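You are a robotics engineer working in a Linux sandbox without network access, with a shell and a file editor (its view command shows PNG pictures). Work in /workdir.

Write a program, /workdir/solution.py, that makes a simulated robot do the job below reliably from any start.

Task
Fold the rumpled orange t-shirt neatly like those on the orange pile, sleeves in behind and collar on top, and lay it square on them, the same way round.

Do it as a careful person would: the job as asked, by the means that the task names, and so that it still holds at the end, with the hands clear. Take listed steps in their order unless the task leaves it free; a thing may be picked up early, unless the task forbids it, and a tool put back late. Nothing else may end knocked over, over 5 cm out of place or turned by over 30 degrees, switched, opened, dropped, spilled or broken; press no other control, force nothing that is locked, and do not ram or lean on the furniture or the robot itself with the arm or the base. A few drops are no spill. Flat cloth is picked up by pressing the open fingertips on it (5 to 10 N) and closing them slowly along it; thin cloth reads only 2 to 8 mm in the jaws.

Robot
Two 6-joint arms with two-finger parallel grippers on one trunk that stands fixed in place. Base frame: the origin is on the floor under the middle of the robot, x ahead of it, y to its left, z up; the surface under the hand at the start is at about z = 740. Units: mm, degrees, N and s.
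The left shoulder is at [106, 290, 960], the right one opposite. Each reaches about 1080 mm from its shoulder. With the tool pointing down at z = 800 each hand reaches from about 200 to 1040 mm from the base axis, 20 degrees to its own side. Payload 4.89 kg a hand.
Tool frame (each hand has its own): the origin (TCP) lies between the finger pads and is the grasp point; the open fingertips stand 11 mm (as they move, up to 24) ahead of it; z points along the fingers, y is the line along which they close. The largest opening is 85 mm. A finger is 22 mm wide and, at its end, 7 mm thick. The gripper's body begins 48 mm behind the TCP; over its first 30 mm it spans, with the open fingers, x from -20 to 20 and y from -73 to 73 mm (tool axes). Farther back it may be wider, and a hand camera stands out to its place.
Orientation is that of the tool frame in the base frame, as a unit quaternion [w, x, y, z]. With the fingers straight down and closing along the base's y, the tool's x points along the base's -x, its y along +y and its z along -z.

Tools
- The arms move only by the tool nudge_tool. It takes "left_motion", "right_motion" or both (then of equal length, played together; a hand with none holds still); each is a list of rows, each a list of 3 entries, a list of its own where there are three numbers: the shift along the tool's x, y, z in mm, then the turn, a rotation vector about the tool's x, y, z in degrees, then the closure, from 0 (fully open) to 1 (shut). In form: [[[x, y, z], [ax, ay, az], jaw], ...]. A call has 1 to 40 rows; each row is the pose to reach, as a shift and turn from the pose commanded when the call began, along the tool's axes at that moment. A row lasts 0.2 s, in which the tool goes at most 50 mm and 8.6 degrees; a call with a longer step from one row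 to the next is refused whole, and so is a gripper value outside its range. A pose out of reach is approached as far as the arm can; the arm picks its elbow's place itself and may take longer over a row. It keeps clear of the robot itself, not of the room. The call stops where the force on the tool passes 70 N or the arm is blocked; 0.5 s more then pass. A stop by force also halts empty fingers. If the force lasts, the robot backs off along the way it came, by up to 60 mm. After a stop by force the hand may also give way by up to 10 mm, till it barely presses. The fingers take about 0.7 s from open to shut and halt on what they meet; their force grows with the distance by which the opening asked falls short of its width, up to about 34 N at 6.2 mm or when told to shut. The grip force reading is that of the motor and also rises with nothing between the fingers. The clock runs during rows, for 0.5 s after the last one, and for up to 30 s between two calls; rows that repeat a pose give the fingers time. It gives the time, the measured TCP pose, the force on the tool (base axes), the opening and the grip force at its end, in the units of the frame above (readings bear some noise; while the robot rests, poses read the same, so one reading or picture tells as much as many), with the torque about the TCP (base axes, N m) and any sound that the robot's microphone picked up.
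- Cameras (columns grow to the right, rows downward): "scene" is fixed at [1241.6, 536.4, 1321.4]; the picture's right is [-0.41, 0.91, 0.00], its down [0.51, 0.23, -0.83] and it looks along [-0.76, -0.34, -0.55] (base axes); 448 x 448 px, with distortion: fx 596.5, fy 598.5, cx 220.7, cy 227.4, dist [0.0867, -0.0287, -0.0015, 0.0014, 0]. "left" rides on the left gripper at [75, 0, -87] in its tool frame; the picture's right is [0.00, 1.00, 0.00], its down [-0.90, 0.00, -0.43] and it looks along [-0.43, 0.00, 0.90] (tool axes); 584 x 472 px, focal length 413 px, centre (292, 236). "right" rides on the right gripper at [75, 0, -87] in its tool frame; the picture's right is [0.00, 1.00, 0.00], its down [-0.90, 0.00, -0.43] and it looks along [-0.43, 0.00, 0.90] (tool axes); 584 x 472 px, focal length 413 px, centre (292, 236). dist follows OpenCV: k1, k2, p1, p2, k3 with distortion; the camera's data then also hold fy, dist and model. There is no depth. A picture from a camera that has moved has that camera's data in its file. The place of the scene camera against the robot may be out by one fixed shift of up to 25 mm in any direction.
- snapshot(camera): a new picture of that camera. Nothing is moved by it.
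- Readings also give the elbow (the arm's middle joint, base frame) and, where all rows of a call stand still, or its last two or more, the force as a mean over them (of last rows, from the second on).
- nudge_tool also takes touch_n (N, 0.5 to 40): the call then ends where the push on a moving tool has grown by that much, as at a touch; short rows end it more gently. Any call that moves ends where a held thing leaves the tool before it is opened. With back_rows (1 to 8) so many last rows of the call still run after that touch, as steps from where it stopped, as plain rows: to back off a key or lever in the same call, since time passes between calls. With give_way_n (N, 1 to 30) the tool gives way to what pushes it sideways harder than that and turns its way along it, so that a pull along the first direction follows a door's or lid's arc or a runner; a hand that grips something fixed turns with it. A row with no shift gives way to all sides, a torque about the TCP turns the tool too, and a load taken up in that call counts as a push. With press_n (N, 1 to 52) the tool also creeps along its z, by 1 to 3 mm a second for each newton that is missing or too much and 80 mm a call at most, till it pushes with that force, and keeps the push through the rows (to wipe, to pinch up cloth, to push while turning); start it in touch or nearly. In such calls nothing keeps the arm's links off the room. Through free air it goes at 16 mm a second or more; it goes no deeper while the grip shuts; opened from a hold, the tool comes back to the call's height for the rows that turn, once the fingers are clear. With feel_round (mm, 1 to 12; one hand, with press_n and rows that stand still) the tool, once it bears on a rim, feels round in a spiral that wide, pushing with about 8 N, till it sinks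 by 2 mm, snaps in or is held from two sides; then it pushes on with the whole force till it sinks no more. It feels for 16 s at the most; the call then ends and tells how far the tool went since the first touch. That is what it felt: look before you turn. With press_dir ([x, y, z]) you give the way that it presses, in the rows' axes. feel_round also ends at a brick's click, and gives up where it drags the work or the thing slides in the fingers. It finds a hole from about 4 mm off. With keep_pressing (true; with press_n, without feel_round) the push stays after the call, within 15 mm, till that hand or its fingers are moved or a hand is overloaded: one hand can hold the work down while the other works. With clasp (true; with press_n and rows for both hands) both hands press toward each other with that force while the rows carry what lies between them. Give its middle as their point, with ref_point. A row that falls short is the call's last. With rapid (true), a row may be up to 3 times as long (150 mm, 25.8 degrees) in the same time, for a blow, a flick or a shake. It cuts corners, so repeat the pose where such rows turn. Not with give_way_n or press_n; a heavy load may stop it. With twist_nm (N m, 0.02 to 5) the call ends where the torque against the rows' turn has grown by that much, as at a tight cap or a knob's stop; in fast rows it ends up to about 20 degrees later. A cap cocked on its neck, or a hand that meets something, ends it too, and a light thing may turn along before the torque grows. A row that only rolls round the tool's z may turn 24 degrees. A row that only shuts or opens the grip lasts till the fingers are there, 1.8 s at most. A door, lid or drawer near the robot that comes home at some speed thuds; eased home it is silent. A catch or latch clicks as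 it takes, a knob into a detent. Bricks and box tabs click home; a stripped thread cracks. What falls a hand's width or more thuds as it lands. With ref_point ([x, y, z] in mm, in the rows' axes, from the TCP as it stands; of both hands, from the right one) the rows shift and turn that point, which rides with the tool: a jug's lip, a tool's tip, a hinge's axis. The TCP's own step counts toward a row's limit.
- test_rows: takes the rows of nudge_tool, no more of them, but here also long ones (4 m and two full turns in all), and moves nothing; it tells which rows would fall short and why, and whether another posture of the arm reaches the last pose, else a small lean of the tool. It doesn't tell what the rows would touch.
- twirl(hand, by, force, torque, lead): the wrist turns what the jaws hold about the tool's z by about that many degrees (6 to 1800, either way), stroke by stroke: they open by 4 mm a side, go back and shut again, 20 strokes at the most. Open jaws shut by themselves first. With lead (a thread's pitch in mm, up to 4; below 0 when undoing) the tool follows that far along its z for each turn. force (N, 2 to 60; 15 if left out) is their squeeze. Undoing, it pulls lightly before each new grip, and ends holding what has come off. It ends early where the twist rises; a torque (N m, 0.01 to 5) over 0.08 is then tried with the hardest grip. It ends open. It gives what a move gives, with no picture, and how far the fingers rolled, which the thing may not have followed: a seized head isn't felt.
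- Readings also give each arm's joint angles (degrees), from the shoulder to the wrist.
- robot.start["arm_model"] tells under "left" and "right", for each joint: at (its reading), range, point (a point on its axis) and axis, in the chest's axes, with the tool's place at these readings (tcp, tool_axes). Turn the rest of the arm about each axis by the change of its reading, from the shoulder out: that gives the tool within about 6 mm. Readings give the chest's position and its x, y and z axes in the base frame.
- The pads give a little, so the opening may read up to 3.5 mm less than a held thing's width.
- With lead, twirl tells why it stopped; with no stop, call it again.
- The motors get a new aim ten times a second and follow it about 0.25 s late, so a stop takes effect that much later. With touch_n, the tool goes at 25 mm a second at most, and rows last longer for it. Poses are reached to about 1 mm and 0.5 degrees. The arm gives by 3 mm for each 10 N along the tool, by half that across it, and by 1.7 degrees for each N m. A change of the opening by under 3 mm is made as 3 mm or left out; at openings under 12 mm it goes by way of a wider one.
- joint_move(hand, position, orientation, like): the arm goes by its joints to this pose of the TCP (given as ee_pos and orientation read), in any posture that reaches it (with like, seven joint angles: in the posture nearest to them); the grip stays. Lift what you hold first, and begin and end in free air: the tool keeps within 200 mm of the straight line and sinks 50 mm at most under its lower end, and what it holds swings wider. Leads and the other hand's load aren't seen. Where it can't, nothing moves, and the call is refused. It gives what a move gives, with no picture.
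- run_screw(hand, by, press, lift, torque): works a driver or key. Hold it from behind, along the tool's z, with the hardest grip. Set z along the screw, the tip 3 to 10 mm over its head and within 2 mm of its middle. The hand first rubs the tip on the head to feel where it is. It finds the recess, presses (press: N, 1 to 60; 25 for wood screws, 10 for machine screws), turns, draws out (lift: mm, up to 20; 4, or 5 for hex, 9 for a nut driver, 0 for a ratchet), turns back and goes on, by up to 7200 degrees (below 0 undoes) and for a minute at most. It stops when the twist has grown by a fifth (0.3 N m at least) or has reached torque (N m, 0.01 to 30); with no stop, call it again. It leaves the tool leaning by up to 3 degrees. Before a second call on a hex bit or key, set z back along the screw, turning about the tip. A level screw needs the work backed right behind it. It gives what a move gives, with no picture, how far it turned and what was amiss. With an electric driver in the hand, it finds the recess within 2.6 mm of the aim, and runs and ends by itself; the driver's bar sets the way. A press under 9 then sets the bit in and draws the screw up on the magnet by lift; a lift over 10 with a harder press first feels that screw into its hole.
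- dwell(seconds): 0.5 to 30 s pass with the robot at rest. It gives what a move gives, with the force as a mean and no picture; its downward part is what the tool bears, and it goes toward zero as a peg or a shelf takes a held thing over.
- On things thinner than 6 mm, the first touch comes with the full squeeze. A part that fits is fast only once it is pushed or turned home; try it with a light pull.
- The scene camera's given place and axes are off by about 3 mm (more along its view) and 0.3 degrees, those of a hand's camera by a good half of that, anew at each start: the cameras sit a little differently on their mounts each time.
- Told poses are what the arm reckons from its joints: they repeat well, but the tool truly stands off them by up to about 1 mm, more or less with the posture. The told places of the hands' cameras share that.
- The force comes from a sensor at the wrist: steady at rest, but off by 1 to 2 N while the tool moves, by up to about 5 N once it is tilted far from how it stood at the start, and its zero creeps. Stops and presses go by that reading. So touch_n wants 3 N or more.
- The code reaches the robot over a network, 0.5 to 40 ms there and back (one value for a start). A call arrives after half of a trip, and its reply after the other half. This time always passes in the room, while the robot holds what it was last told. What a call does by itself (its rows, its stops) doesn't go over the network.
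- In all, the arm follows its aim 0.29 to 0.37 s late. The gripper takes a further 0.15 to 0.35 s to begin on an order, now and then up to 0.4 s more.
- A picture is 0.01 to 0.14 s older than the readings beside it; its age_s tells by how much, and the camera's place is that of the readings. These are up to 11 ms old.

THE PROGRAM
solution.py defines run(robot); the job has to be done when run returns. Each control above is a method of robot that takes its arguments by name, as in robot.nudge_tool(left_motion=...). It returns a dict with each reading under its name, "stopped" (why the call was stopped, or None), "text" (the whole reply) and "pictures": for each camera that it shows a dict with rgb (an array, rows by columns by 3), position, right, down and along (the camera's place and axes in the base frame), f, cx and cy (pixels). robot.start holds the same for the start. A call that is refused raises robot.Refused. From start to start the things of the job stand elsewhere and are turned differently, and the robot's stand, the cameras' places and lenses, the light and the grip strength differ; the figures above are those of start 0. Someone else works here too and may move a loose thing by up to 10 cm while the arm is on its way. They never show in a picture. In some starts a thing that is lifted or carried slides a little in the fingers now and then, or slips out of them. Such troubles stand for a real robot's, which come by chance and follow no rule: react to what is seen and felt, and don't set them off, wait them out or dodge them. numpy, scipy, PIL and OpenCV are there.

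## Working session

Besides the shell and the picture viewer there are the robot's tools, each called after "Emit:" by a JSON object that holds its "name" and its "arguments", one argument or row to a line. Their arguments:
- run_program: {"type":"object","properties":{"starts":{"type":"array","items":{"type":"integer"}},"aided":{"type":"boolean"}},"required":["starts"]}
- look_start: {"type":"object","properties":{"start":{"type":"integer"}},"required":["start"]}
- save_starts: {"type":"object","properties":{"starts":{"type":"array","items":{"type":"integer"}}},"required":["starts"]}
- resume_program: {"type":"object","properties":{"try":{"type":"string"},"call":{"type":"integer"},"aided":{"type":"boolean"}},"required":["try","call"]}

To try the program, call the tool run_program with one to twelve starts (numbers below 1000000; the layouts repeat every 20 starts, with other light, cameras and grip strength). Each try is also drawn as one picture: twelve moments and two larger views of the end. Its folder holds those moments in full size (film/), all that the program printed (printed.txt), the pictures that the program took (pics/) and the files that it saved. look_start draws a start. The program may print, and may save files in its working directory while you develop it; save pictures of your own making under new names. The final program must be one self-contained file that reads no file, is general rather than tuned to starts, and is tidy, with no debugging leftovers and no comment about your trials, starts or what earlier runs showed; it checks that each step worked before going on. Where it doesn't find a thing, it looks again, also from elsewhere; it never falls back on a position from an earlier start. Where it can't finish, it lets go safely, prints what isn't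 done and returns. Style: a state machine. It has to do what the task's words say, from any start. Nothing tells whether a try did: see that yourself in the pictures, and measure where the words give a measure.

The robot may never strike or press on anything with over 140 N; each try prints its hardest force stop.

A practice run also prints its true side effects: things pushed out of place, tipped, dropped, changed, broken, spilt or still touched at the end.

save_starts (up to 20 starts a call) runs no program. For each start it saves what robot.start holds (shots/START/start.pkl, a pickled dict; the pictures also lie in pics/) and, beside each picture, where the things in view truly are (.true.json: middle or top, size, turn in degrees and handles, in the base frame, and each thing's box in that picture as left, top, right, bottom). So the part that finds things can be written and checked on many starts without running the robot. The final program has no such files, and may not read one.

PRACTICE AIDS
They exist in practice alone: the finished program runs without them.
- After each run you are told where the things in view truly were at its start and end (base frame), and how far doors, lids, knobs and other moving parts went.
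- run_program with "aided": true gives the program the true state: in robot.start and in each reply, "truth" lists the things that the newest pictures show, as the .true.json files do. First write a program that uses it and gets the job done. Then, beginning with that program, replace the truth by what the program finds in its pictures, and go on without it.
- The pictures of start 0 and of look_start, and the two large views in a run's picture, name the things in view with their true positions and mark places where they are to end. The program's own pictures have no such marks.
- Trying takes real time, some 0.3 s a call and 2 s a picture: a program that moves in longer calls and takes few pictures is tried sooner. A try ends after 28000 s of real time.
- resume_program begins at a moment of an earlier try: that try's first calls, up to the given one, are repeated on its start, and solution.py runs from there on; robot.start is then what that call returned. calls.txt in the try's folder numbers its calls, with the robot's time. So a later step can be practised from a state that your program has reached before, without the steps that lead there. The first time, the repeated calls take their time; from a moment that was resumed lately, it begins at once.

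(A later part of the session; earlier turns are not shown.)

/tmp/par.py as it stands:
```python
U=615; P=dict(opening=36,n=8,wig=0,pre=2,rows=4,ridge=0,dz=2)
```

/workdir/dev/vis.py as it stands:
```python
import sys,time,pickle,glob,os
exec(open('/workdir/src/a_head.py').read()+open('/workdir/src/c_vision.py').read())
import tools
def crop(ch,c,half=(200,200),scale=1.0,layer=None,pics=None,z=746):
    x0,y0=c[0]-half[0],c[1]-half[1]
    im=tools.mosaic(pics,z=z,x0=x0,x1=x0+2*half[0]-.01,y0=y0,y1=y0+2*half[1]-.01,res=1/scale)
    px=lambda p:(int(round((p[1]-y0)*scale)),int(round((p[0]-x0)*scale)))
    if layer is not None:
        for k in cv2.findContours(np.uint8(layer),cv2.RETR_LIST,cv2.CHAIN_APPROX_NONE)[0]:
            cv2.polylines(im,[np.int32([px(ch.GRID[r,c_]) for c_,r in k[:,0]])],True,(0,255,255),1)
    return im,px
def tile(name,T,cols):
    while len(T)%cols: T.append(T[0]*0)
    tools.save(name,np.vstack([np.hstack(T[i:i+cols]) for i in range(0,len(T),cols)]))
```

```bash
cd /workdir; cat src/d_job.py
```

```text
# ---------------------------------------------------------------------------------------------- finding room

class Laying:
    """One way of letting the shirt down, in a frame of its own.

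    The hands pass the (offset from `ends` along `across`, height) pairs of `path`, and draw off by `away`.
    The shirt then covers `shape`, of which `corners` must be on the table, and is next pinched at `then`.
    `upright` weighs how much it matters that the hands can point straight down there.
    """

    def __init__(self, headings, ends, across, path, corners, shape, then, upright=1, away=0):
        self.headings, self.across, self.path, self.away = headings, np.array(across), path, away
        self.ends = {hand: np.array(end, float) for hand, end in ends.items()}
        self.corners = np.array(corners, float)
        rim = outline([*shape, shape[0]], step=70)[0]
        self.shape = np.vstack([rim, (rim[::3] + rim.mean(0)) / 2])
        self.reach = {hand: [(*then[hand], 0, upright)] if hand in then else [] for hand in {*ends, *then}}
        for hand, end in self.ends.items():
            self.reach[hand] += [(*(end + offset * self.across), height, 1) for offset, height in path]

    def waypoints(self, frame, hand):
        return [to(frame(self.ends[hand] + offset * self.across), TABLE_Z + height) for offset, height in self.path]

    def bar_poses(self, frame):
        left, right = self.ends["left"], self.ends["right"]
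        return [(frame((left + right) / 2 + offset * self.across), bearing(frame(left) - frame(right)), TABLE_Z + height)
                for offset, height in self.path]


# Where the hands pinch the shirt, in its own coordinates.
SEAM_HOLD = {"left": (15, 222), "right": (568, 229)}
WAIST_HOLD = {"left": (FOLD_U, 218), "right": (FOLD_U, -218)}
SIDE_HOLD = {"left": (FOLD_U + 5, 137), "right": (604, 137)}
# Where the fingers come down on the folded shirt and where they stroke to, about the pile's middle.
PATS = [((-130, -70), (-142, -86)), ((-30, -75), (-30, -80)), ((-10, 85), (-10, 85)), ((-135, 85), (-135, 85))]

STRIP = [(-40, -140), (-40, 140), (540, 140), (540, -140)]
UPPER_PART = [(400, 260), (525, 345), (690, 90), (690, -90), (525, -345), (400, -260)]
DROPPING = {hand: Laying([90 * SIDE[hand]], {hand: (0, 0)}, (1, 0), [(60, 720), (420, 40)], STRIP, STRIP, {"left": (0, 0)})
            for hand in HANDS}
TRAILING = Laying([90], {"left": (0, 0)}, (1, 0), [(20, 790), (200, 660), (710, 136), (770, 120)],
                  STRIP, STRIP, {"right": (40, -50)})
SPREADING = {overhang: Laying(range(-15, 16, 5), {"left": (0, 360), "right": (0, -360)}, (1, 0),
                              [(460, 506), (460, 426), (280, 196), (100, 46), (0, 12)],
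                              corners=[(0, 360), (470, 90), (400, -230), (120 if overhang else 10, -370)],
                              shape=[(0, 360), (470, 90), (400, -230), (250, -370), (0, -370)],
                              then={"left": (-15, 340), "right": (410, -5)}) for overhang in (True, False)}
FLATTENING = {side: Laying(range(-90, -64, 5), {"left": (15, 0), "right": (568, 0)}, (0, side),
                           [(-253, 640), (-273, 540), (127, 100), (227, 12)],
                           corners=[(0, -237), (0, 237), (620, 237), (620, -200)],
                           shape=[(0, -237), (0, 237), *UPPER_PART], then=WAIST_HOLD) for side in (1, -1)}
HALVING = Laying((-65, -70, -75, -80), WAIST_HOLD, (1, 0), [(440, 430), (450, 355), (380, 305), (160, 80), (90, 30), (0, 14)],
                 corners=[(FOLD_U, -150), (FOLD_U, 237), (690, 237), (690, -200)],
                 shape=[(FOLD_U, -237), (FOLD_U, 237), *UPPER_PART],
                 then={"left": SIDE_HOLD["left"], "right": np.add(SIDE_HOLD["right"], (0, 20))}, upright=10, away=-20)
STACKING = Laying([0], {"left": (-169, 0), "right": (105, 0)}, (0, 1),
                  [(offset, PILE_Z - TABLE_Z + height) for offset, height in
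                   [(70, 530), (65, 480), (-143, 284), (-85, 252), (53, 117), (112, 15)]],
                  corners=CORNERS * (PILE_HALF - 20), shape=CORNERS * PILE_HALF, then={}, away=20)


class Bench:
    """The table top and the pile on it. Weighs places by what hangs over, lies too near the pile or is hard to reach."""

    DEPTH = 850
    NEAREST_X = 335
    OUT_OF_REACH = 2500
    SLIDING = 600

    def __init__(self, edges, pile):
        self.near, self.left, self.right = edges
        self.pile = pile

    @classmethod
    def strain(cls, hand, xy, height=0):
        z = np.broadcast_to(TABLE_Z + height, xy.shape[:-1])
        _, tilt, spare = posture(hand, np.concatenate([xy, z[..., None]], -1))
        return (3 * np.maximum(0, 40 - spare) ** 2 + 10 * np.maximum(0, cls.NEAREST_X - xy[..., 0]) ** 2
                + (height < 30) * (12 * tilt + 0.3 * tilt ** 2))

    def within_reach(self, hand, spot):
        return spot[0] > self.near + 4 and self.strain(hand, spot) < self.OUT_OF_REACH

    def cost(self, laying, origins, heading, pile=None):
        def placed(points):
            return origins[:, None] + Frame.at((0, 0), heading)(points)

        x, y = np.moveaxis(placed(laying.corners), -1, 0)
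        room = np.min([x - self.near, self.near + self.DEPTH - x, self.left - y, y - self.right], 0).min(1)
        cost = np.maximum(0, 20 - room) ** 2 + 0.3 * np.maximum(0, 80 - room)
        if pile is not None:
            gap = (np.abs(pile.local(placed(laying.shape))) - PILE_HALF).max(-1).min(1)
            cost += np.maximum(0, 50 - gap) ** 2 + 0.5 * np.maximum(0, 110 - gap)
        for hand, points in laying.reach.items():
            points = np.array(points)
            cost += self.strain(hand, placed(points[:, :2]), points[:, 2]) @ points[:, 3]
            cost += 0.05 * np.linalg.norm(placed(points[:1, :2])[:, 0] - FOOT[:2] * [1, SIDE[hand]], axis=1)
        return cost

    @staticmethod
    def crowding(laying, frame):
        """What it costs to keep the arms apart along a laying."""
        if len(laying.ends) < 2:
            return 0
        cost = 0
        for offset, height in [*laying.path, np.add(laying.path[-1], (laying.away, Arms.DRAW_UP))]:
            gaps, overstretch = try_leans({hand: np.r_[frame(end + offset * laying.across), TABLE_Z + height, np.zeros(4)]
                                           for hand, end in laying.ends.items()})
            leaning = (0.01 if height > 160 else 0.5) * (LEAN_OPTIONS ** 2).sum(1)
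            cost += (3 * np.maximum(0, 26 - gaps) ** 2 + 100 * overstretch + leaning).min()
        return cost

    def cheapest(self, laying, frames, costs):
        """The best of some frames for a laying, crowding included, and its cost."""
        best, tried = (None, np.inf), []
        for index in np.argsort(costs):
            if costs[index] > best[1] or len(tried) > 25:
                break
            frame = frames(index)
            if all(frame.heading != other.heading or np.linalg.norm(frame.origin - other.origin) > 30 for other in tried):
                tried.append(frame)
                best = min(best, (frame, costs[index] + self.crowding(laying, frame)), key=lambda option: option[1])
        return best

    def place(self, laying, pile=None):
        """The best frame for a laying beside the pile, and its cost."""
        origins = np.mgrid[250:900:12, self.right:self.left + 400:12].reshape(2, -1).T
        costs = np.concatenate([self.cost(laying, origins, heading, pile or self.pile) for heading in laying.headings])
        return self.cheapest(laying, lambda i: Frame.at(origins[i % len(origins)], laying.headings[i // len(origins)]), costs)

    def pile_within_reach(self):
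        """Where the pile is to stand for both hands to reach over it; the pile itself if it need not be slid."""
        slides = [(length, turn) for length in range(60, 500, 20) for turn in range(-20, 21, 10)]
        piles = [self.pile] + [self.pile.shifted(length * toward(self.pile.heading + 90 + turn)) for length, turn in slides]
        costs = self.cost(STACKING, np.array([pile.origin for pile in piles]), self.pile.heading)
        costs[1:] += [self.SLIDING + length + 3 * abs(turn) for length, turn in slides]
        return self.cheapest(STACKING, piles.__getitem__, costs)[0]

    def pile_out_of_the_way(self):
        """Where the pile is to stand to leave room for spreading the shirt; the pile itself if it need not be slid."""
        def cost(pile):
            slide = np.linalg.norm(pile.origin - self.pile.origin)
            return (self.cost(STACKING, pile.origin[None], pile.heading)[0] + self.place(SPREADING[True], pile)[1]
                    + slide + self.SLIDING * (slide > 0))

        return min([self.pile] + [self.pile.shifted(-length * self.pile.axes[1]) for length in (150, 230, 310, 390)], key=cost)


# ---------------------------------------------------------------------------------------------- the job

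class Job:
    """The state machine. Each state does one step and returns the next state, or None when the job is done."""

    MOST_STEPS = 50
    PILE_SEEN = 0.72
    SHEAR = 22    # how far the fingers go before the pile follows them
    SOME_PRINT, WHOLE_PRINT = 100, 800

    def __init__(self, robot):
        self.arms = Arms(robot)
        self.middle = (self.arms.xy("left")[1] + self.arms.xy("right")[1]) / 2
        self.bench = None
        self.home = None      # where the pile stood before it was slid
        self.focus = None     # where the shirt was last laid
        self.corner = None    # where a corner of it is known to lie
        self.shirt = None     # its pose, as last seen
        self.spots = None     # where each hand is to pinch it
        self.side = 1         # 1 if that pose has its left side at positive v, -1 if its right side
        self.smooth_enough = 0.87    # the share of its outline that must fit before a flat shirt is folded
        self.stacked = False  # whether it has been laid on the pile
        self.pictures = []

    def run(self):
        state = self.survey
        try:
            for _ in range(self.MOST_STEPS):
                try:
                    state = state()
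                except Trouble as trouble:
                    print(f"{state.__name__}: {trouble}")
                    state = self.recover
                if state is None:
                    print("The shirt lies folded on the pile.")
                    return
            raise Impossible("it did not come out neat in the tries allowed")
        except Impossible as reason:
            print(f"The shirt is not folded on the pile: {reason}.")
            self.give_up()

    # ------------------------------------------------------------------------------------------ looking

    def survey(self):
        """Photographs the whole table and finds the pile and the table's edges."""
        self.pictures = []
        for middle, shift in ((self.middle, 0), (self.middle - 200, 120), (self.middle + 200, 120)):
            for x, apart in ((400, 200), (660, 200), (660, 580), (400, 580)):
                self.pictures += self.arms.photograph({hand: (x + shift, middle + SIDE[hand] * apart) for hand in HANDS})
            pile, quality = Chart(self.pictures, PILE_Z - 4).fit(PILE, 1e5)
            if quality > self.PILE_SEEN:
                self.bench = Bench(Chart(self.pictures).table_edges(pile.origin), pile)
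                return self.make_room
            if self.bench:  # the shirt hides the pile
                return self.judge
        raise Impossible("the pile was not found")

    def look(self):
        """Photographs the shirt where it was laid, and the pile."""
        x, y = self.focus
        self.pictures = []
        for shift in (-190, 20):
            self.pictures += self.arms.photograph({hand: (x + shift, y + SIDE[hand] * 190) for hand in HANDS})
        return self.judge if self.find_pile(self.bench.pile) else self.survey

    def find_pile(self, expected, z=PILE_Z - 4, least=PILE_SEEN):
        """Measures the pile's pose near where it is expected. Tells whether it was there."""
        pictures = self.arms.photograph({"right": expected((-140, 0))})
        pile, quality = Chart(pictures, z).refine(PILE, Frame.at(expected.origin, expected.heading), 1e5)
        if quality > least:
            self.bench.pile = pile
        return quality > least

    def judge(self):
        """Tells from the newest pictures how the shirt lies, and so what is to be done with it."""
        chart = Chart(self.pictures, pile=self.bench.pile)
        for shape, mirrors, least in ((HALVED, (1,), 0.8), (FLAT, (1,), 0.7), (SPREAD, (1, -1), 0.66)):
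            self.shirt, quality = chart.fit(shape, 400, mirrors)
            if quality > least:
                break
        else:
            return self.unfold
        ink, mark = chart.lettering(self.shirt, np.array([PRINT_U, 0]), 70)
        face_up, even = ink > self.SOME_PRINT, ink > self.WHOLE_PRINT and abs(mark[1]) < 28
        if shape is HALVED:
            return self.stack if even and self.aim_at(SIDE_HOLD, chart) else self.unfold
        if shape is FLAT and even and quality > self.smooth_enough:
            edges = {hand: (FOLD_U, SIDE[hand] * (HALF_WIDTH + 20)) for hand in HANDS}
            if self.aim_at(edges, chart, margin=20):
                return self.halve

        # A flat shirt that lies face down is lifted by the seam last held, an uneven one by the other.
        last_held, self.corner = self.corner, self.shirt((0, HALF_WIDTH))
        if shape is FLAT:
            self.smooth_enough -= 0.03
            if last_held is not None and (self.shirt.local(last_held)[1] > 0) == face_up:
                self.shirt = self.shirt.mirrored()
        self.side = int(self.shirt.mirror) * (1 if face_up else -1)
        hem = chart.corner(self.shirt((0, HALF_WIDTH)), unit(self.shirt((-4, 3)) - self.shirt.origin))
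        if hem is not None and self.aim_at({**SEAM_HOLD, "left": self.shirt.local(hem)}, chart):
            return self.flatten
        return self.unfold

    def aim_at(self, hold, chart, margin=7):
        """Notes where a hold lies, a margin or more inside the cloth. Tells whether both hands can get at it."""
        spots = self.spots = {hand: chart.inside(self.shirt(hold[hand]), self.shirt((FOLD_U, 0)), margin) for hand in HANDS}
        if any(spot is None or not self.bench.within_reach(hand, spot) for hand, spot in spots.items()):
            return False
        gaps, overstretch = try_leans({hand: np.r_[spots[hand], TABLE_Z, 0, 0, 0, 0] for hand in HANDS})
        return np.any((gaps > 10) & (overstretch == 0)) and abs(wrap(self.shirt.heading + 70)) < 75

    def tips(self, hand):
        """The shirt's corners that a hand can pinch against the table, each as (spot, inward direction)."""
        return [tip for tip in Chart(self.pictures, TABLE_Z + 3, self.bench.pile).tips(self.bench.near + 6)
                if self.bench.within_reach(hand, tip[0])]

    def inspect(self):
        """Checks that the shirt lies square on the pile, print and collar up, with nothing sticking out."""
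        pile = self.bench.pile
        self.pictures = []
        for spot in ((-170, 120), (-170, -120), (60, -120), (60, 120)):
            self.pictures += self.arms.photograph({"right": pile(spot)})
        chart = Chart(self.pictures, PILE_Z + 10)
        cloth = pile.local(chart.shirt(chart.footprint))
        overhang = (np.abs(cloth) - PILE_HALF).max(initial=0)
        ink, mark = Chart(self.pictures, PILE_Z + 28).lettering(pile, np.zeros(2), 60)
        if overhang < 25 and ink > self.WHOLE_PRINT and np.abs(mark).max() < 28:
            return self.put_pile_back
        print("inspect: the shirt does not lie square on the pile")
        self.stacked = False
        return self.fetch

    # ------------------------------------------------------------------------------------------ folding

    def take(self, ridge, opening, end, **wanted):
        """Pinches the shirt at the spots aimed at with both hands, which are then to turn to the bar pose `end`."""
        spots = self.spots
        centre = self.shirt(self.shirt.local(list(spots.values())).mean(0) * [1, 0])
        turn = wrap(end[1] - bearing(spots["left"] - spots["right"]))
        self.arms.pinch({hand: (spot, unit(centre - spot)) for hand, spot in spots.items()},
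                        self.shirt.heading + ridge, opening, turn, **wanted)

    def unfold(self):
        """Hangs the shirt from a corner, trails it on the table, takes its tail and spreads it along that diagonal."""
        arms = self.arms
        tips = self.tips("left")
        if not tips:
            return self.fetch
        if self.corner is not None:
            tips.sort(key=lambda tip: np.linalg.norm(tip[0] - self.corner))
        self.corner = None
        laying = SPREADING[self.focus is None]
        trail, spread = self.bench.place(TRAILING)[0], self.bench.place(laying)[0]
        arms.pinch({"left": tips[0]}, bearing(tips[0][1]), 30, full={"left": 2.8})
        hang, *down = TRAILING.waypoints(trail, "left")
        arms.go({"left": [to(z=TABLE_Z + 136), to(trail((80, 0)), TABLE_Z + 486), hang]}, 450, 1200, settle=2)
        arms.go({"left": down}, 400, 1200)

        for view in ((100, 60), (200, 140), (-20, -40)):
            tail = Chart(arms.photograph({"right": trail(view)}), pile=self.bench.pile).far_end(arms.xy("left"))
            if tail is not None:
                break
        else:
            raise Trouble("the shirt's tail was not seen")
        arms.pinch({"right": (tail, trail.axes[0])}, trail.heading + 90, 40)

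        hang, *down = laying.bar_poses(spread)
        bar = Bar(arms)
        bar.lift(hang, upright=0.35, speed=400)
        bar.pull_taut(hang, 800)
        bar.move(down, speed=350)
        arms.release()
        self.focus = spread((230, 0))
        self.corner = spread((600, 0))  # what hung lowest
        return self.look

    def flatten(self):
        """Lifts the shirt by one side seam and lays it flat, face up."""
        laying = FLATTENING[self.side]
        flat = self.bench.place(laying)[0]
        hang, *down = laying.bar_poses(flat)
        self.take(0, 32, hang)
        bar = Bar(self.arms, stretch=8)
        bar.lift(hang, speed=400, settle=1)
        bar.move(down, speed=350)
        self.corner = self.arms.xy("left")
        self.arms.release()
        self.focus = flat((FOLD_U, 0))
        return self.look

    def halve(self):
        """Lifts the shirt across its middle and lays it down with the hem behind the shoulders."""
        half = self.bench.place(HALVING, self.bench.pile_within_reach())[0]
        hang, *down = HALVING.bar_poses(half)
        self.take(90, 42, hang, full={"left": 2.8, "right": 2.8})
        bar = Bar(self.arms, stretch=8)
        bar.lift(hang, speed=400, settle=2)
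        bar.move(down, speed=300)
        self.arms.release(away=HALVING.away * half.axes[0])
        self.corner, self.focus = None, half((PRINT_U, 0))
        return self.look

    def stack(self):
        """Lifts the halved shirt along its left third and lets it down on the pile to and fro, sleeves underneath."""
        goal = self.bench.pile_within_reach()
        if goal is not self.bench.pile:
            self.drag_pile(goal)
            return self.look
        hang, *down = STACKING.bar_poses(goal)
        self.take(0, 60, hang, full={"left": 3.5, "right": 5.2})  # a wide pinch takes the hem underneath as well
        bar = Bar(self.arms, stretch=5)
        bar.lift(hang, upright=0.4, speed=350, push=700, settle=3)
        bar.move(down[:2], speed=220)
        bar.move(down[2:], speed=220)
        self.arms.release(away=STACKING.away * goal.axes[1])
        self.stacked = True
        return self.smooth

    def smooth(self):
        """Pats the folds down, and strokes the thickest corner outward."""
        arms, pile = self.arms, self.bench.pile
        above, pressed = PILE_Z + 70, PILE_Z + 15
        arms.travel({"left": arms.aside("left", pile.origin), "right": to(pile(PATS[0][0]), above, yaw=pile.heading, opening=60)})
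        for start, end in PATS:
            arms.go({"right": [to(z=above), to(pile(start))]})
            arms.go({"right": [to(z=pressed), to(pile(end))]}, speed=100, push=600, settle=1)
        return self.inspect

    # ------------------------------------------------------------------------------------------ moving the pile

    def make_room(self):
        """Slides the pile aside if it stands where the shirt has to be spread."""
        goal = self.bench.pile_out_of_the_way()
        if goal is self.bench.pile or self.home is not None:
            return self.judge
        self.drag_pile(goal)
        return self.survey

    def drag_pile(self, goal):
        """Slides the bare pile by pressing the fingertips on its top."""
        arms, pile = self.arms, self.bench.pile
        self.home = self.home or pile
        yaw = posture("right", [*pile.origin, PILE_Z])[0]
        arms.travel({"left": arms.aside("left", goal.origin), "right": to(pile.origin, PILE_Z + 60, yaw=yaw, opening=WIDE_OPEN)})
        arms.go({"right": [to(z=PILE_Z - fingers_short(WIDE_OPEN))]}, speed=200, push=1200)
        end = goal.origin + self.SHEAR * unit(goal.origin - pile.origin)
        arms.go({"right": [to(end)]}, speed=90, push=120, press_n=10)
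        self.bench.pile = goal

    def push_pile(self, axis, distance):
        """Slides the pile along one of its axes by pushing low on its side, so that the shirt on it is not touched."""
        arms, pile = self.arms, self.bench.pile
        way = np.sign(distance) * pile.axes[axis]
        contact = pile.origin - (PILE_HALF[axis] + 11) * way
        end = contact + abs(distance) * way
        yaw = bearing(way) + 180 * (way @ toward(posture("right", [*contact, TABLE_Z])[0]) < 0)
        arms.travel({"left": arms.aside("left", np.maximum(contact, end)),
                     "right": to(contact - 45 * way, PILE_Z + 90, yaw=wrap(yaw), opening=70)})
        arms.go({"right": [to(z=TABLE_Z + 6 - fingers_short(70))]}, speed=200, push=1200)
        arms.go({"right": [to(contact), to(end)]}, speed=80, push=200)
        self.bench.pile = pile.shifted(end - contact)
        arms.go({"right": [to(end - 35 * way)]}, speed=150)

    def put_pile_back(self):
        """Pushes the pile back to where it stood, if it was slid."""
        if self.home is None:
            return None
        for _ in range(2):
            for axis in (1, 0):
                distance = self.bench.pile.local(self.home.origin)[axis]
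                if abs(distance) > 15:
                    self.push_pile(axis, distance)
            self.find_pile(self.bench.pile, PILE_Z + 15, 0.4)
            if np.linalg.norm(self.bench.pile.origin - self.home.origin) < 28:
                return None
        print("The pile may not be quite back in its place.")
        return None

    # ------------------------------------------------------------------------------------------ starting over

    def fetch(self):
        """Takes the shirt with the right hand from on or beyond the pile, to set it down where both hands reach it."""
        pile = self.bench.pile
        tips = self.tips("right")
        spot, z = (tips[0], TABLE_Z) if tips else ((pile((60, 60)), -pile.axes[1]), PILE_Z + 10)
        self.arms.pinch({"right": spot}, bearing(spot[1]), 40, z=z)
        return self.recover

    def recover(self):
        """Sets down what is still held, and looks the table over again."""
        self.set_down()
        return self.inspect if self.stacked else self.survey

    def set_down(self):
        arms = self.arms
        arms.holding = {hand for hand in arms.holding if arms.width(hand) >= arms.EMPTY}
        if len(arms.holding) == 2:
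            arms.release(hands=["right"])
        for hand in set(arms.holding):
            idle, = set(HANDS) - {hand}
            place = self.bench.place(DROPPING[hand])[0]
            hang, down = DROPPING[hand].waypoints(place, hand)
            rise = to(z=max(arms.state[hand][2], TABLE_Z + 300))
            arms.go({hand: [rise, hang], idle: [rise, arms.aside(idle, place.origin)]}, 400, 1200, settle=2)
            arms.go({hand: [down]}, 350, 1200)
            arms.release()
            self.corner = place.origin

    def give_up(self):
        """Lets go of the shirt on the table, puts the pile back and lifts the hands clear."""
        arms = self.arms
        for step in (self.set_down, arms.release, self.put_pile_back,
                     lambda: arms.travel({hand: arms.aside(hand, (0, 0)) for hand in HANDS})):
            try:
                step()
            except Trouble as trouble:
                print(f"while clearing up: {trouble}")


def run(robot):
    Job(robot).run()
```

```bash
cd /workdir/dev; ls; cat build.sh hook.py r4.py r3.py par.py brief.sh all.sh; nproc
```

```text
all.sh
arm.py
brief.sh
build.sh
e1.py
e2.py
e3.py
e4.py
e5.py
e6.py
e7.py
e8.py
e9.py
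fin.py
hook.py
hooktest.py
ink.py
insp.py
kin.py
lib0.py
lib1.py
lib2.py
lib3.py
looks.py
mock.py
par.py
r.sh
r1.py
r2.py
r3.py
r4.py
st.py
t1.py
t2.py
t3.py
t4.py
t5.py
t6.py
t7.py
t8.py
t9.py
tails.py
tools.py
vis.py
world.py
x.sh
x1.py
cd /workdir/src; cat a_head.py b_arms.py c_vision.py d_job.py > ../solution.py
for f in "$@"; do cat /workdir/dev/$f >> ../solution.py; done
python3 -m py_compile ../solution.py


# ---- development hook
import time as _time, pickle as _pickle
_log = open("log.txt", "w"); _t0 = _time.time(); _count = dict(calls=0, holds=0, saved=0)
def _say(*a): print(*a, file=_log, flush=True)
def _truth(arms):
    return [t for t in arms.readings.get("truth", []) if "neck" in t]
class _Spy:
    def __init__(s, robot): s.robot = robot; s.start = robot.start; s.Refused = robot.Refused; s.last = dict(robot.start)
    def nudge_tool(s, **k):
        r = s.robot.nudge_tool(**k); _count["calls"] += 1; s.last.update(r)
        for key in r:
            if "out of reach" in key or "short" in key: _say("   !", key, r[key])
        if r["stopped"]: _say("   stopped", r["stopped"])
        return r
    def snapshot(s, **k):
        r = s.robot.snapshot(**k); _count["calls"] += 1; s.last.update(r); return r
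def _line(arms, tag):
    r = arms.readings
    _say(f"#{_count['calls']} [{r['clock']:.0f}s {_time.time() - _t0:.0f}r] {tag}", *[f"{h[0]}:{arms.state[h][:6].round().astype(int).tolist()} w{r[h + '_width']}" for h in HANDS])
def _wrap_state(name):
    f = getattr(Job, name)
    def g(self):
        if name in ("unfold", "flatten", "halve", "stack", "fetch"):
            _count["holds"] += 1
            if _count["holds"] > MOST_HOLDS or name in STOP_AT: _say("dev stop at", name); raise SystemExit
        try: nxt = f(self)
        except Trouble as e: _line(self.arms, f"{name} TROUBLE {e}"); raise
        _line(self.arms, f"{name} -> {nxt and nxt.__name__}")
        if name in ("judge", "inspect"):
            truth = self.arms.robot.last.get("truth", []); _count["saved"] += 1
            _pickle.dump((self.pictures, truth, (self.bench.pile.origin, self.bench.pile.axes)), open(f"look{_count['saved']}_{name}.pkl", "wb"))
            _say("   pile", self.bench.pile.origin.round(), round(self.bench.pile.heading, 1), [(t["centre"][:2], t["yaw"] + 90) for t in truth if "yaw" in t])
            if name == "judge" and nxt.__name__ != "unfold": _say("   frame", self.shirt.origin.round(), round(self.shirt.heading), np.linalg.norm(self.shirt.axes, axis=1).round(2), self.side)
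            for t in truth:
                if "neck" in t:
                    F = self.bench.pile if name == "inspect" else self.shirt
                    _say("   truth", *[F.local(np.array(t[k])[..., :2]).round().astype(int).tolist() for k in ("centre", "own_corners", "neck", "corners")], t["lies_open"], t["top_z"])
        return nxt
    g.__name__ = name; setattr(Job, name, g)
for _n in ("survey", "look", "judge", "inspect", "unfold", "flatten", "halve", "stack", "smooth", "make_room", "put_pile_back", "fetch", "recover"): _wrap_state(_n)
def _wrap_arm(cls, name):
    f = getattr(cls, name)
    def g(self, *a, **k):
        r = f(self, *a, **k); _line(getattr(self, "arms", self), f"  {name} {round(self.length) if cls is Bar else ''}"); return r
    setattr(cls, name, g)
for _c, _n in ((Arms, "pinch"), (Arms, "release"), (Bar, "lift"), (Bar, "pull_taut"), (Job, "drag_pile"), (Job, "push_pile")): _wrap_arm(_c, _n)
_refine, _fit, _lettering = Chart.refine, Chart.fit, Chart.lettering
def _fit_(self, shape, *a):
    f, q = _fit(self, shape, *a); _say("     fit", {id(PILE): "pile", id(FLAT): "flat", id(HALVED): "halved", id(SPREAD): "spread"}[id(shape)], round(q, 2)); return f, q
def _lettering_(self, *a):
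    r = _lettering(self, *a); _say("     print", r[0], r[1].round()); return r
Chart.fit, Chart.lettering = _fit_, _lettering_
_find = Job.find_pile
def _find_(self, *a):
    r = _find(self, *a); _say("     find_pile", r, self.bench.pile.origin.round(), round(self.bench.pile.heading, 1)); return r
Job.find_pile = _find_
MOST_HOLDS, STOP_AT = 6, ("fetch",)
def run(robot):
    job = Job(_Spy(robot))
    try: job.run()
    except SystemExit: job.put_pile_back() if not job.arms.holding else None
    print("sim", job.arms.readings["clock"], "real", round(_time.time() - _t0))

_smooth0 = Job.smooth
def smooth(self):
    self.inspect(); self.stacked = True
    return _smooth0(self)
Job.smooth = smooth
MOST_HOLDS, STOP_AT = 7, ()

_LAY = {0:(722,-2,-8),1:(827,-229,-3),2:(732,-767,-13),3:(567,-387,11),4:(824,-276,7),5:(763,-268,9),6:(755,-335,-13),7:(700,-374,-16),8:(640,-387,22),9:(730,-335,20),10:(701,-354,-17),11:(842,-295,-13),12:(667,-287,19),13:(592,-372,-5),14:(660,-797,18),15:(934,-502,-8),16:(794,-483,-1),17:(545,-388,-3),18:(642,-439,-15),19:(711,-283,18)}
_P = {}
_room0 = Job.make_room
def make_room(self):
    if "k" not in _P:
        p = self.bench.pile; k = min(_LAY, key=lambda k: np.linalg.norm((np.array(_LAY[k]) - [*p.origin, p.heading]) * [1, 1, 5]))
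        _P.update({kk % 20: v for kk, v in PARAMS.items()}.get(k, {}), k=k); _say("layout", _P)
        exec(_P.get("code", ""), globals())
    return _room0(self)
Job.make_room = make_room
def _skewed(frame):
    out = []
    for (offset, height), skew in zip(STACKING.path, _P.get("skew", [0] * 6)):
        l, r = frame(STACKING.ends["left"] + (offset + skew) * STACKING.across), frame(STACKING.ends["right"] + offset * STACKING.across)
        out.append(((l + r) / 2, bearing(l - r), TABLE_Z + height))
    return out
STACKING.bar_poses = _skewed
_inspect0 = Job.inspect
def inspect(self):
    nxt = _inspect0(self)
    if nxt.__name__ == "fetch" or not _P.get("pats"): return nxt
    arms, pile = self.arms, self.bench.pile
    for (s, t), (s2, t2), yaw, force in _P["pats"]:
        arms.travel({"right": to(pile((s, t)), PILE_Z + 75, yaw=pile.heading + yaw, opening=60)})
        arms.go({"right": [to(z=PILE_Z + 25)]}, speed=100, push=600)
        arms.go({"right": [to(z=PILE_Z + 24)]}, speed=40, settle=4, press_n=force); _line(arms, f"pressed {arms.force('right')}")
        if (s, t) != (s2, t2): arms.go({"right": [to(pile((s2, t2)))]}, speed=40, push=200, press_n=force); _line(arms, f"stroked {arms.force('right')}")
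        arms.go({"right": [to(z=PILE_Z + 90)]}, speed=150)
    return _inspect0(self)
Job.inspect = inspect

PARAMS = {
 80: dict(skew=[0, 0, -25, -20, 0, 0], pats=[((-140, -80), (-140, -80), 0, 8)]),
 89: dict(skew=[0, 0, -25, -20, 0, 0], pats=[((-130, -70), (-145, -90), 0, 4)]),
 99: dict(pats=[((-140, -80), (-140, -80), 0, 8)]),
 83: dict(pats=[((-130, -70), (-145, -90), 0, 4)]),
 84: dict(skew=[-15, -15, -30, -30, -10, 0], pats=[((-130, -70), (-130, -95), 90, 4)]),
 95: dict(skew=[-15, -15, -30, -30, -10, 0], pats=[((-140, -80), (-140, -80), 90, 8)]),
}
for d in "$@"; do echo "=== $d"; grep -E "fit (flat 0.[6-9]|halved 0.[7-9]|spread 0.[5-9])|pinch|TROUBLE|judge ->|inspect ->|!|stopped|push_pile|drag_pile|dev stop" /workdir/runs/$d/log.txt | sed -E -e 's/^#([0-9]+) \[[0-9]+s [0-9]+r\] /#\1 /' -e 's/(judge|inspect) -> ([a-z_]+).*/>\2/' -e 's/ +pinch +l:\[([-0-9]+), ([-0-9]+), [0-9]+, ([-0-9]+),[^]]*\] (w[0-9.]+) r:\[([-0-9]+), ([-0-9]+), [0-9]+, ([-0-9]+),[^]]*\] (w[0-9.]+)/ L\4 R(\5,\6,y\7)\8/' -e 's/ +(push|drag)_pile.*/ \1/' -e 's/ +fit / /' -e 's/R\([^)]*\)w8[0-9.]+//' | tr '\n' ' '; echo; grep -A2 -E "inspect ->" /workdir/runs/$d/log.txt | grep truth; grep -B1 "inspect ->" /workdir/runs/$d/log.txt | grep print | tr '\n' ' '; tail -2 /workdir/runs/$d/log.txt | grep find_pile; echo; done
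cd /workdir/dev
(python3 world.py 1 0 1 2 3 4 5 6 7 8 9 > /tmp/w0.txt 2>&1 &  python3 world.py 1 10 11 12 13 14 15 16 17 18 19 > /tmp/w1.txt 2>&1; wait); cat /tmp/w0.txt /tmp/w1.txt | sed -e 's/array//g' -e 's/ cpu [0-9.]*//' -e 's/ #[0-9]*//' -e 's/t0l0//g' -e 's/  */ /g'
2
```

```bash
cd /workdir/dev; ls ../runs | tail -12; cat fin.py insp.py; python3 fin.py f $(cd ../runs; ls -d 032_*); ls ../runs/032_start215; cat ../runs/032_start215/log.txt | tail -40
```

```text
031_start80
031_start83
031_start84
031_start89
031_start95
031_start99
032_start200
032_start201
032_start204
032_start209
032_start214
032_start215
exec(open('/workdir/dev/vis.py').read())
def final(name,runs,cols=3):
    T=[]
    for r in runs:
        fs=sorted(glob.glob(f'/workdir/runs/{r}/look*_inspect.pkl'),key=lambda f:int(f.split('look')[-1].split('_')[0]))
        if not fs: continue
        pics,tr,pile=pickle.load(open(fs[-1],'rb')); F=Frame(*pile)
        H,b,col=tools.sweep(pics,F.origin,F.heading,half=(230,190))
        im=cv2.applyColorMap(np.clip((H+8-740)/(840-740)*255,0,255).astype('u1'),cv2.COLORMAP_TURBO)[:,:,::-1].copy(); im[b<.15]=0
        S,Tt=np.meshgrid(np.arange(-230,230,1.),np.arange(-190,190,1.),indexing='ij'); G=F(np.dstack([S,Tt])); best=np.full(S.shape,1e9); top=np.zeros(S.shape+(3,),'u1')
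        for p in pics:
            u,v=tools.project(p,np.dstack([G,np.full(S.shape,795.)])); u=u.astype('f4');v=v.astype('f4'); ok=cv2.remap(1-tools.FING,u,v,cv2.INTER_NEAREST)>0
            d=np.linalg.norm(G-p['position'][:2],axis=-1); m=ok&(d<best); best[m]=d[m]; top[m]=cv2.remap(p['rgb'],u,v,cv2.INTER_LINEAR)[m]
        im=cv2.resize(im,(380,460)); f=lambda s,t:(int(t+190),int(s+230))
        for i in (top,im): cv2.rectangle(i,f(-186,-143),f(186,143),(255,255,255),1)
        for s in range(-160,170,64):
            for t in range(-120,130,60): cv2.putText(im,str(int(H[(s+230)//2,(t+190)//2]+8-779)),(f(s,t)[0]-8,f(s,t)[1]+4),0,0.4,(0,0,0),1)
        for t in tr:
            if 'neck' in t:
                for i,q in enumerate(t['own_corners']+[t['neck']]): cv2.putText(top,str(i),tuple(np.add(f(*F.local(q[:2])),(-4,4)).tolist()),0,.45,(0,255,255),1)
                cv2.putText(top,f"top {t['top_z']-779:.0f}",(300,14),0,.45,(255,255,0))
        cv2.putText(top,r,(3,14),0,.45,(255,255,0)); T.append(np.hstack([top,im]) if len(runs)<=4 else np.vstack([top,im[::2,::2].repeat(2,1)]))
    tile(name,T,min(len(T),2 if len(runs)<=4 else cols))
if __name__=='__main__': final(sys.argv[1],sys.argv[2:],6 if len(sys.argv)>8 else 3)
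import pickle,glob,sys
exec(''.join(open('/workdir/src/'+f).read() for f in ('a_head.py','b_arms.py','c_vision.py','d_job.py')))
for r in sorted(glob.glob('/workdir/runs/'+sys.argv[1])):
    fs=sorted(glob.glob(r+'/look*_inspect.pkl'),key=lambda f:int(f.split('look')[-1].split('_')[0]))
    if not fs: continue
    pics,tr,pile=pickle.load(open(fs[-1],'rb')); P=Frame(*pile)
    ch=Chart(pics,PILE_Z+10); c=P.local(ch.shirt(ch.footprint)); over=(np.abs(c)-PILE_HALF).max()
    pts,nrm=PILE; off=ch.to_edge(P(pts),nrm@P.axes,50)
    F,q=ch.refine(PILE,P,1e5)
    ink,mark=Chart(pics,PILE_Z+28).lettering(P,np.zeros(2),60)
    t=[t for t in tr if 'neck' in t]
    print(r[14:],'over',round(over),'s',c[:,0].min().round(),c[:,0].max().round(),'t',c[:,1].min().round(),c[:,1].max().round(),'off',np.nanmax(off),np.nanmin(off),np.isnan(off).sum(),'q',round(q,2),P.local(F.origin).round(),round(F.heading-P.heading,1),'ink',ink,mark.round(),t and t[0]['top_z']-779)
calls.txt
film
film.png
log.txt
look1_judge.pkl
look2_judge.pkl
look3_judge.pkl
look4_judge.pkl
look5_judge.pkl
look6_inspect.pkl
look7_inspect.pkl
pics
printed.txt
solution.py
   truth [357, 5] [[-2, 227], [-1, -218], [505, -198], [550, 176]] [663, 5] [[-1, -218], [591, -233], [590, 256], [-3, 238]] 0.87 769.0
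#52 [91s 1000r]   pinch  l:[877, 148, 744, -4, 10, 0] w4.4 r:[449, 166, 743, -4, 0, 0] w3.3
#53 [94s 1092r]   lift 436 l:[941, -34, 1170, 24, 0, 0] w1.9 r:[546, -218, 1170, 23, 0, 0] w3.3
#55 [100s 1246r]   release  l:[747, 383, 824, 24, 0, 0] w40.0 r:[351, 199, 824, 23, 0, 0] w40.3
#55 [100s 1246r] halve -> look l:[747, 383, 824, 24, 0, 0] w40.0 r:[351, 199, 824, 23, 0, 0] w40.3
     find_pile True [ 938. -499.] -8.1
#63 [106s 1271r] look -> judge l:[420, 450, 1100, 0, 0, 0] w84.7 r:[799, -480, 1180, 0, 0, 0] w84.7
     fit halved 0.91
     print 1932.0 [496.  19.]
#63 [106s 1271r] judge -> stack l:[420, 450, 1100, 0, 0, 0] w84.7 r:[799, -480, 1180, 0, 0, 0] w84.7
   pile [ 938. -499.] -8.1 []
   frame [405. 572.] -65 [1. 1.] 1
   truth [484, 9] [[643, 245], [627, -213], [528, -248], [556, 251]] [665, -1] [[328, 252], [333, -210], [630, -228], [637, 252]] 0.48 768.0
#66 [114s 1291r]   drag_pile  l:[420, 450, 1100, 0, 0, 0] w84.7 r:[890, -265, 762, -14, 0, 0] w86.6
#66 [114s 1291r] stack -> look l:[420, 450, 1100, 0, 0, 0] w84.7 r:[890, -265, 762, -14, 0, 0] w86.6
     find_pile True [ 889. -275.] -8.1
#74 [120s 1310r] look -> judge l:[420, 450, 1100, 0, 0, 0] w84.7 r:[754, -264, 1220, 0, 0, 0] w84.7
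     fit halved 0.91
     print 1964.0 [496.  19.]
#74 [120s 1310r] judge -> stack l:[420, 450, 1100, 0, 0, 0] w84.7 r:[754, -264, 1220, 0, 0, 0] w84.7
   pile [ 889. -275.] -8.1 []
   frame [408. 573.] -65 [1. 1.] 1
   truth [484, 8] [[643, 245], [628, -214], [529, -248], [556, 250]] [665, -1] [[327, 250], [334, -212], [631, -228], [636, 252]] 0.48 768.0
#78 [130s 1476r]   pinch  l:[671, 325, 760, -66, 0, 0] w6.7 r:[782, 86, 760, -65, 0, 0] w5.9
#79 [135s 1591r]   lift 269 l:[734, -182, 1309, -9, 0, 0] w6.3 r:[1000, -220, 1309, -8, 0, 10] w5.5
#82 [144s 1855r]   release  l:[742, -121, 864, -9, 0, 0] w40.0 r:[1009, -159, 864, -8, 0, 10] w39.6
#82 [144s 1855r] stack -> smooth l:[742, -121, 864, -9, 0, 0] w40.0 r:[1009, -159, 864, -8, 0, 10] w39.6
     print 1704.0 [-9. 11.]
#90 [150s 1890r] inspect -> put_pile_back l:[420, 450, 1100, 0, 0, 0] w83.6 r:[845, -415, 1120, 0, 0, 0] w83.6
   pile [ 889. -275.] -8.1 [([891.0, -273.0], -8.0), ([906.0, -285.0], -11.0)]
   truth [-13, -3] [[145, 65], [137, -73], [32, 20], [41, -39]] [165, -2] [[-169, 128], [-180, -121], [137, -156], [149, 118]] 0.29 826.0
#99 [166s 2019r] smooth -> inspect l:[420, 450, 1100, 0, 0, 0] w83.6 r:[767, -172, 794, -8, 0, 0] w59.6
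     print 1712.0 [-13.   6.]
#107 [172s 2045r] inspect -> put_pile_back l:[420, 450, 1100, 0, 0, 0] w83.6 r:[845, -415, 1120, 0, 0, 0] w85.1
   pile [ 889. -275.] -8.1 [([891.0, -273.0], -8.0), ([906.0, -285.0], -11.0)]
   truth [-14, -5] [[145, 65], [137, -73], [32, 20], [41, -39]] [165, -5] [[-168, 132], [-183, -128], [136, -157], [149, 117]] 0.29 826.0
#111 [182s 2132r]   push_pile  l:[420, 450, 1100, 0, 0, 0] w83.6 r:[885, -301, 738, 82, 0, 0] w69.6
#115 [190s 2168r]   push_pile  l:[420, 450, 1100, 0, 0, 0] w83.6 r:[708, -467, 738, -8, 0, 0] w69.6
     find_pile True [ 932. -505.] -7.8
#117 [192s 2173r] put_pile_back -> None l:[420, 450, 1100, 0, 0, 0] w83.6 r:[799, -480, 1180, 0, 0, 0] w83.6
```

View /workdir/dev/pics/f.png

```text
The path /workdir/dev/pics/f.png does not exist. Please provide a valid path.
```

```bash
cd /workdir/dev; grep -n "def tile" -A8 vis.py tools.py | head -30; ls /workdir; ls -t /workdir/pics | head -5
```

```text
vis.py:12:def tile(name,T,cols):
vis.py-13-    while len(T)%cols: T.append(T[0]*0)
vis.py-14-    tools.save(name,np.vstack([np.hstack(T[i:i+cols]) for i in range(0,len(T),cols)]))
__pycache__
dev
pics
runs
shots
solution.py
src
start0
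f.png
l.png
s.png
t.png
necks.png
```

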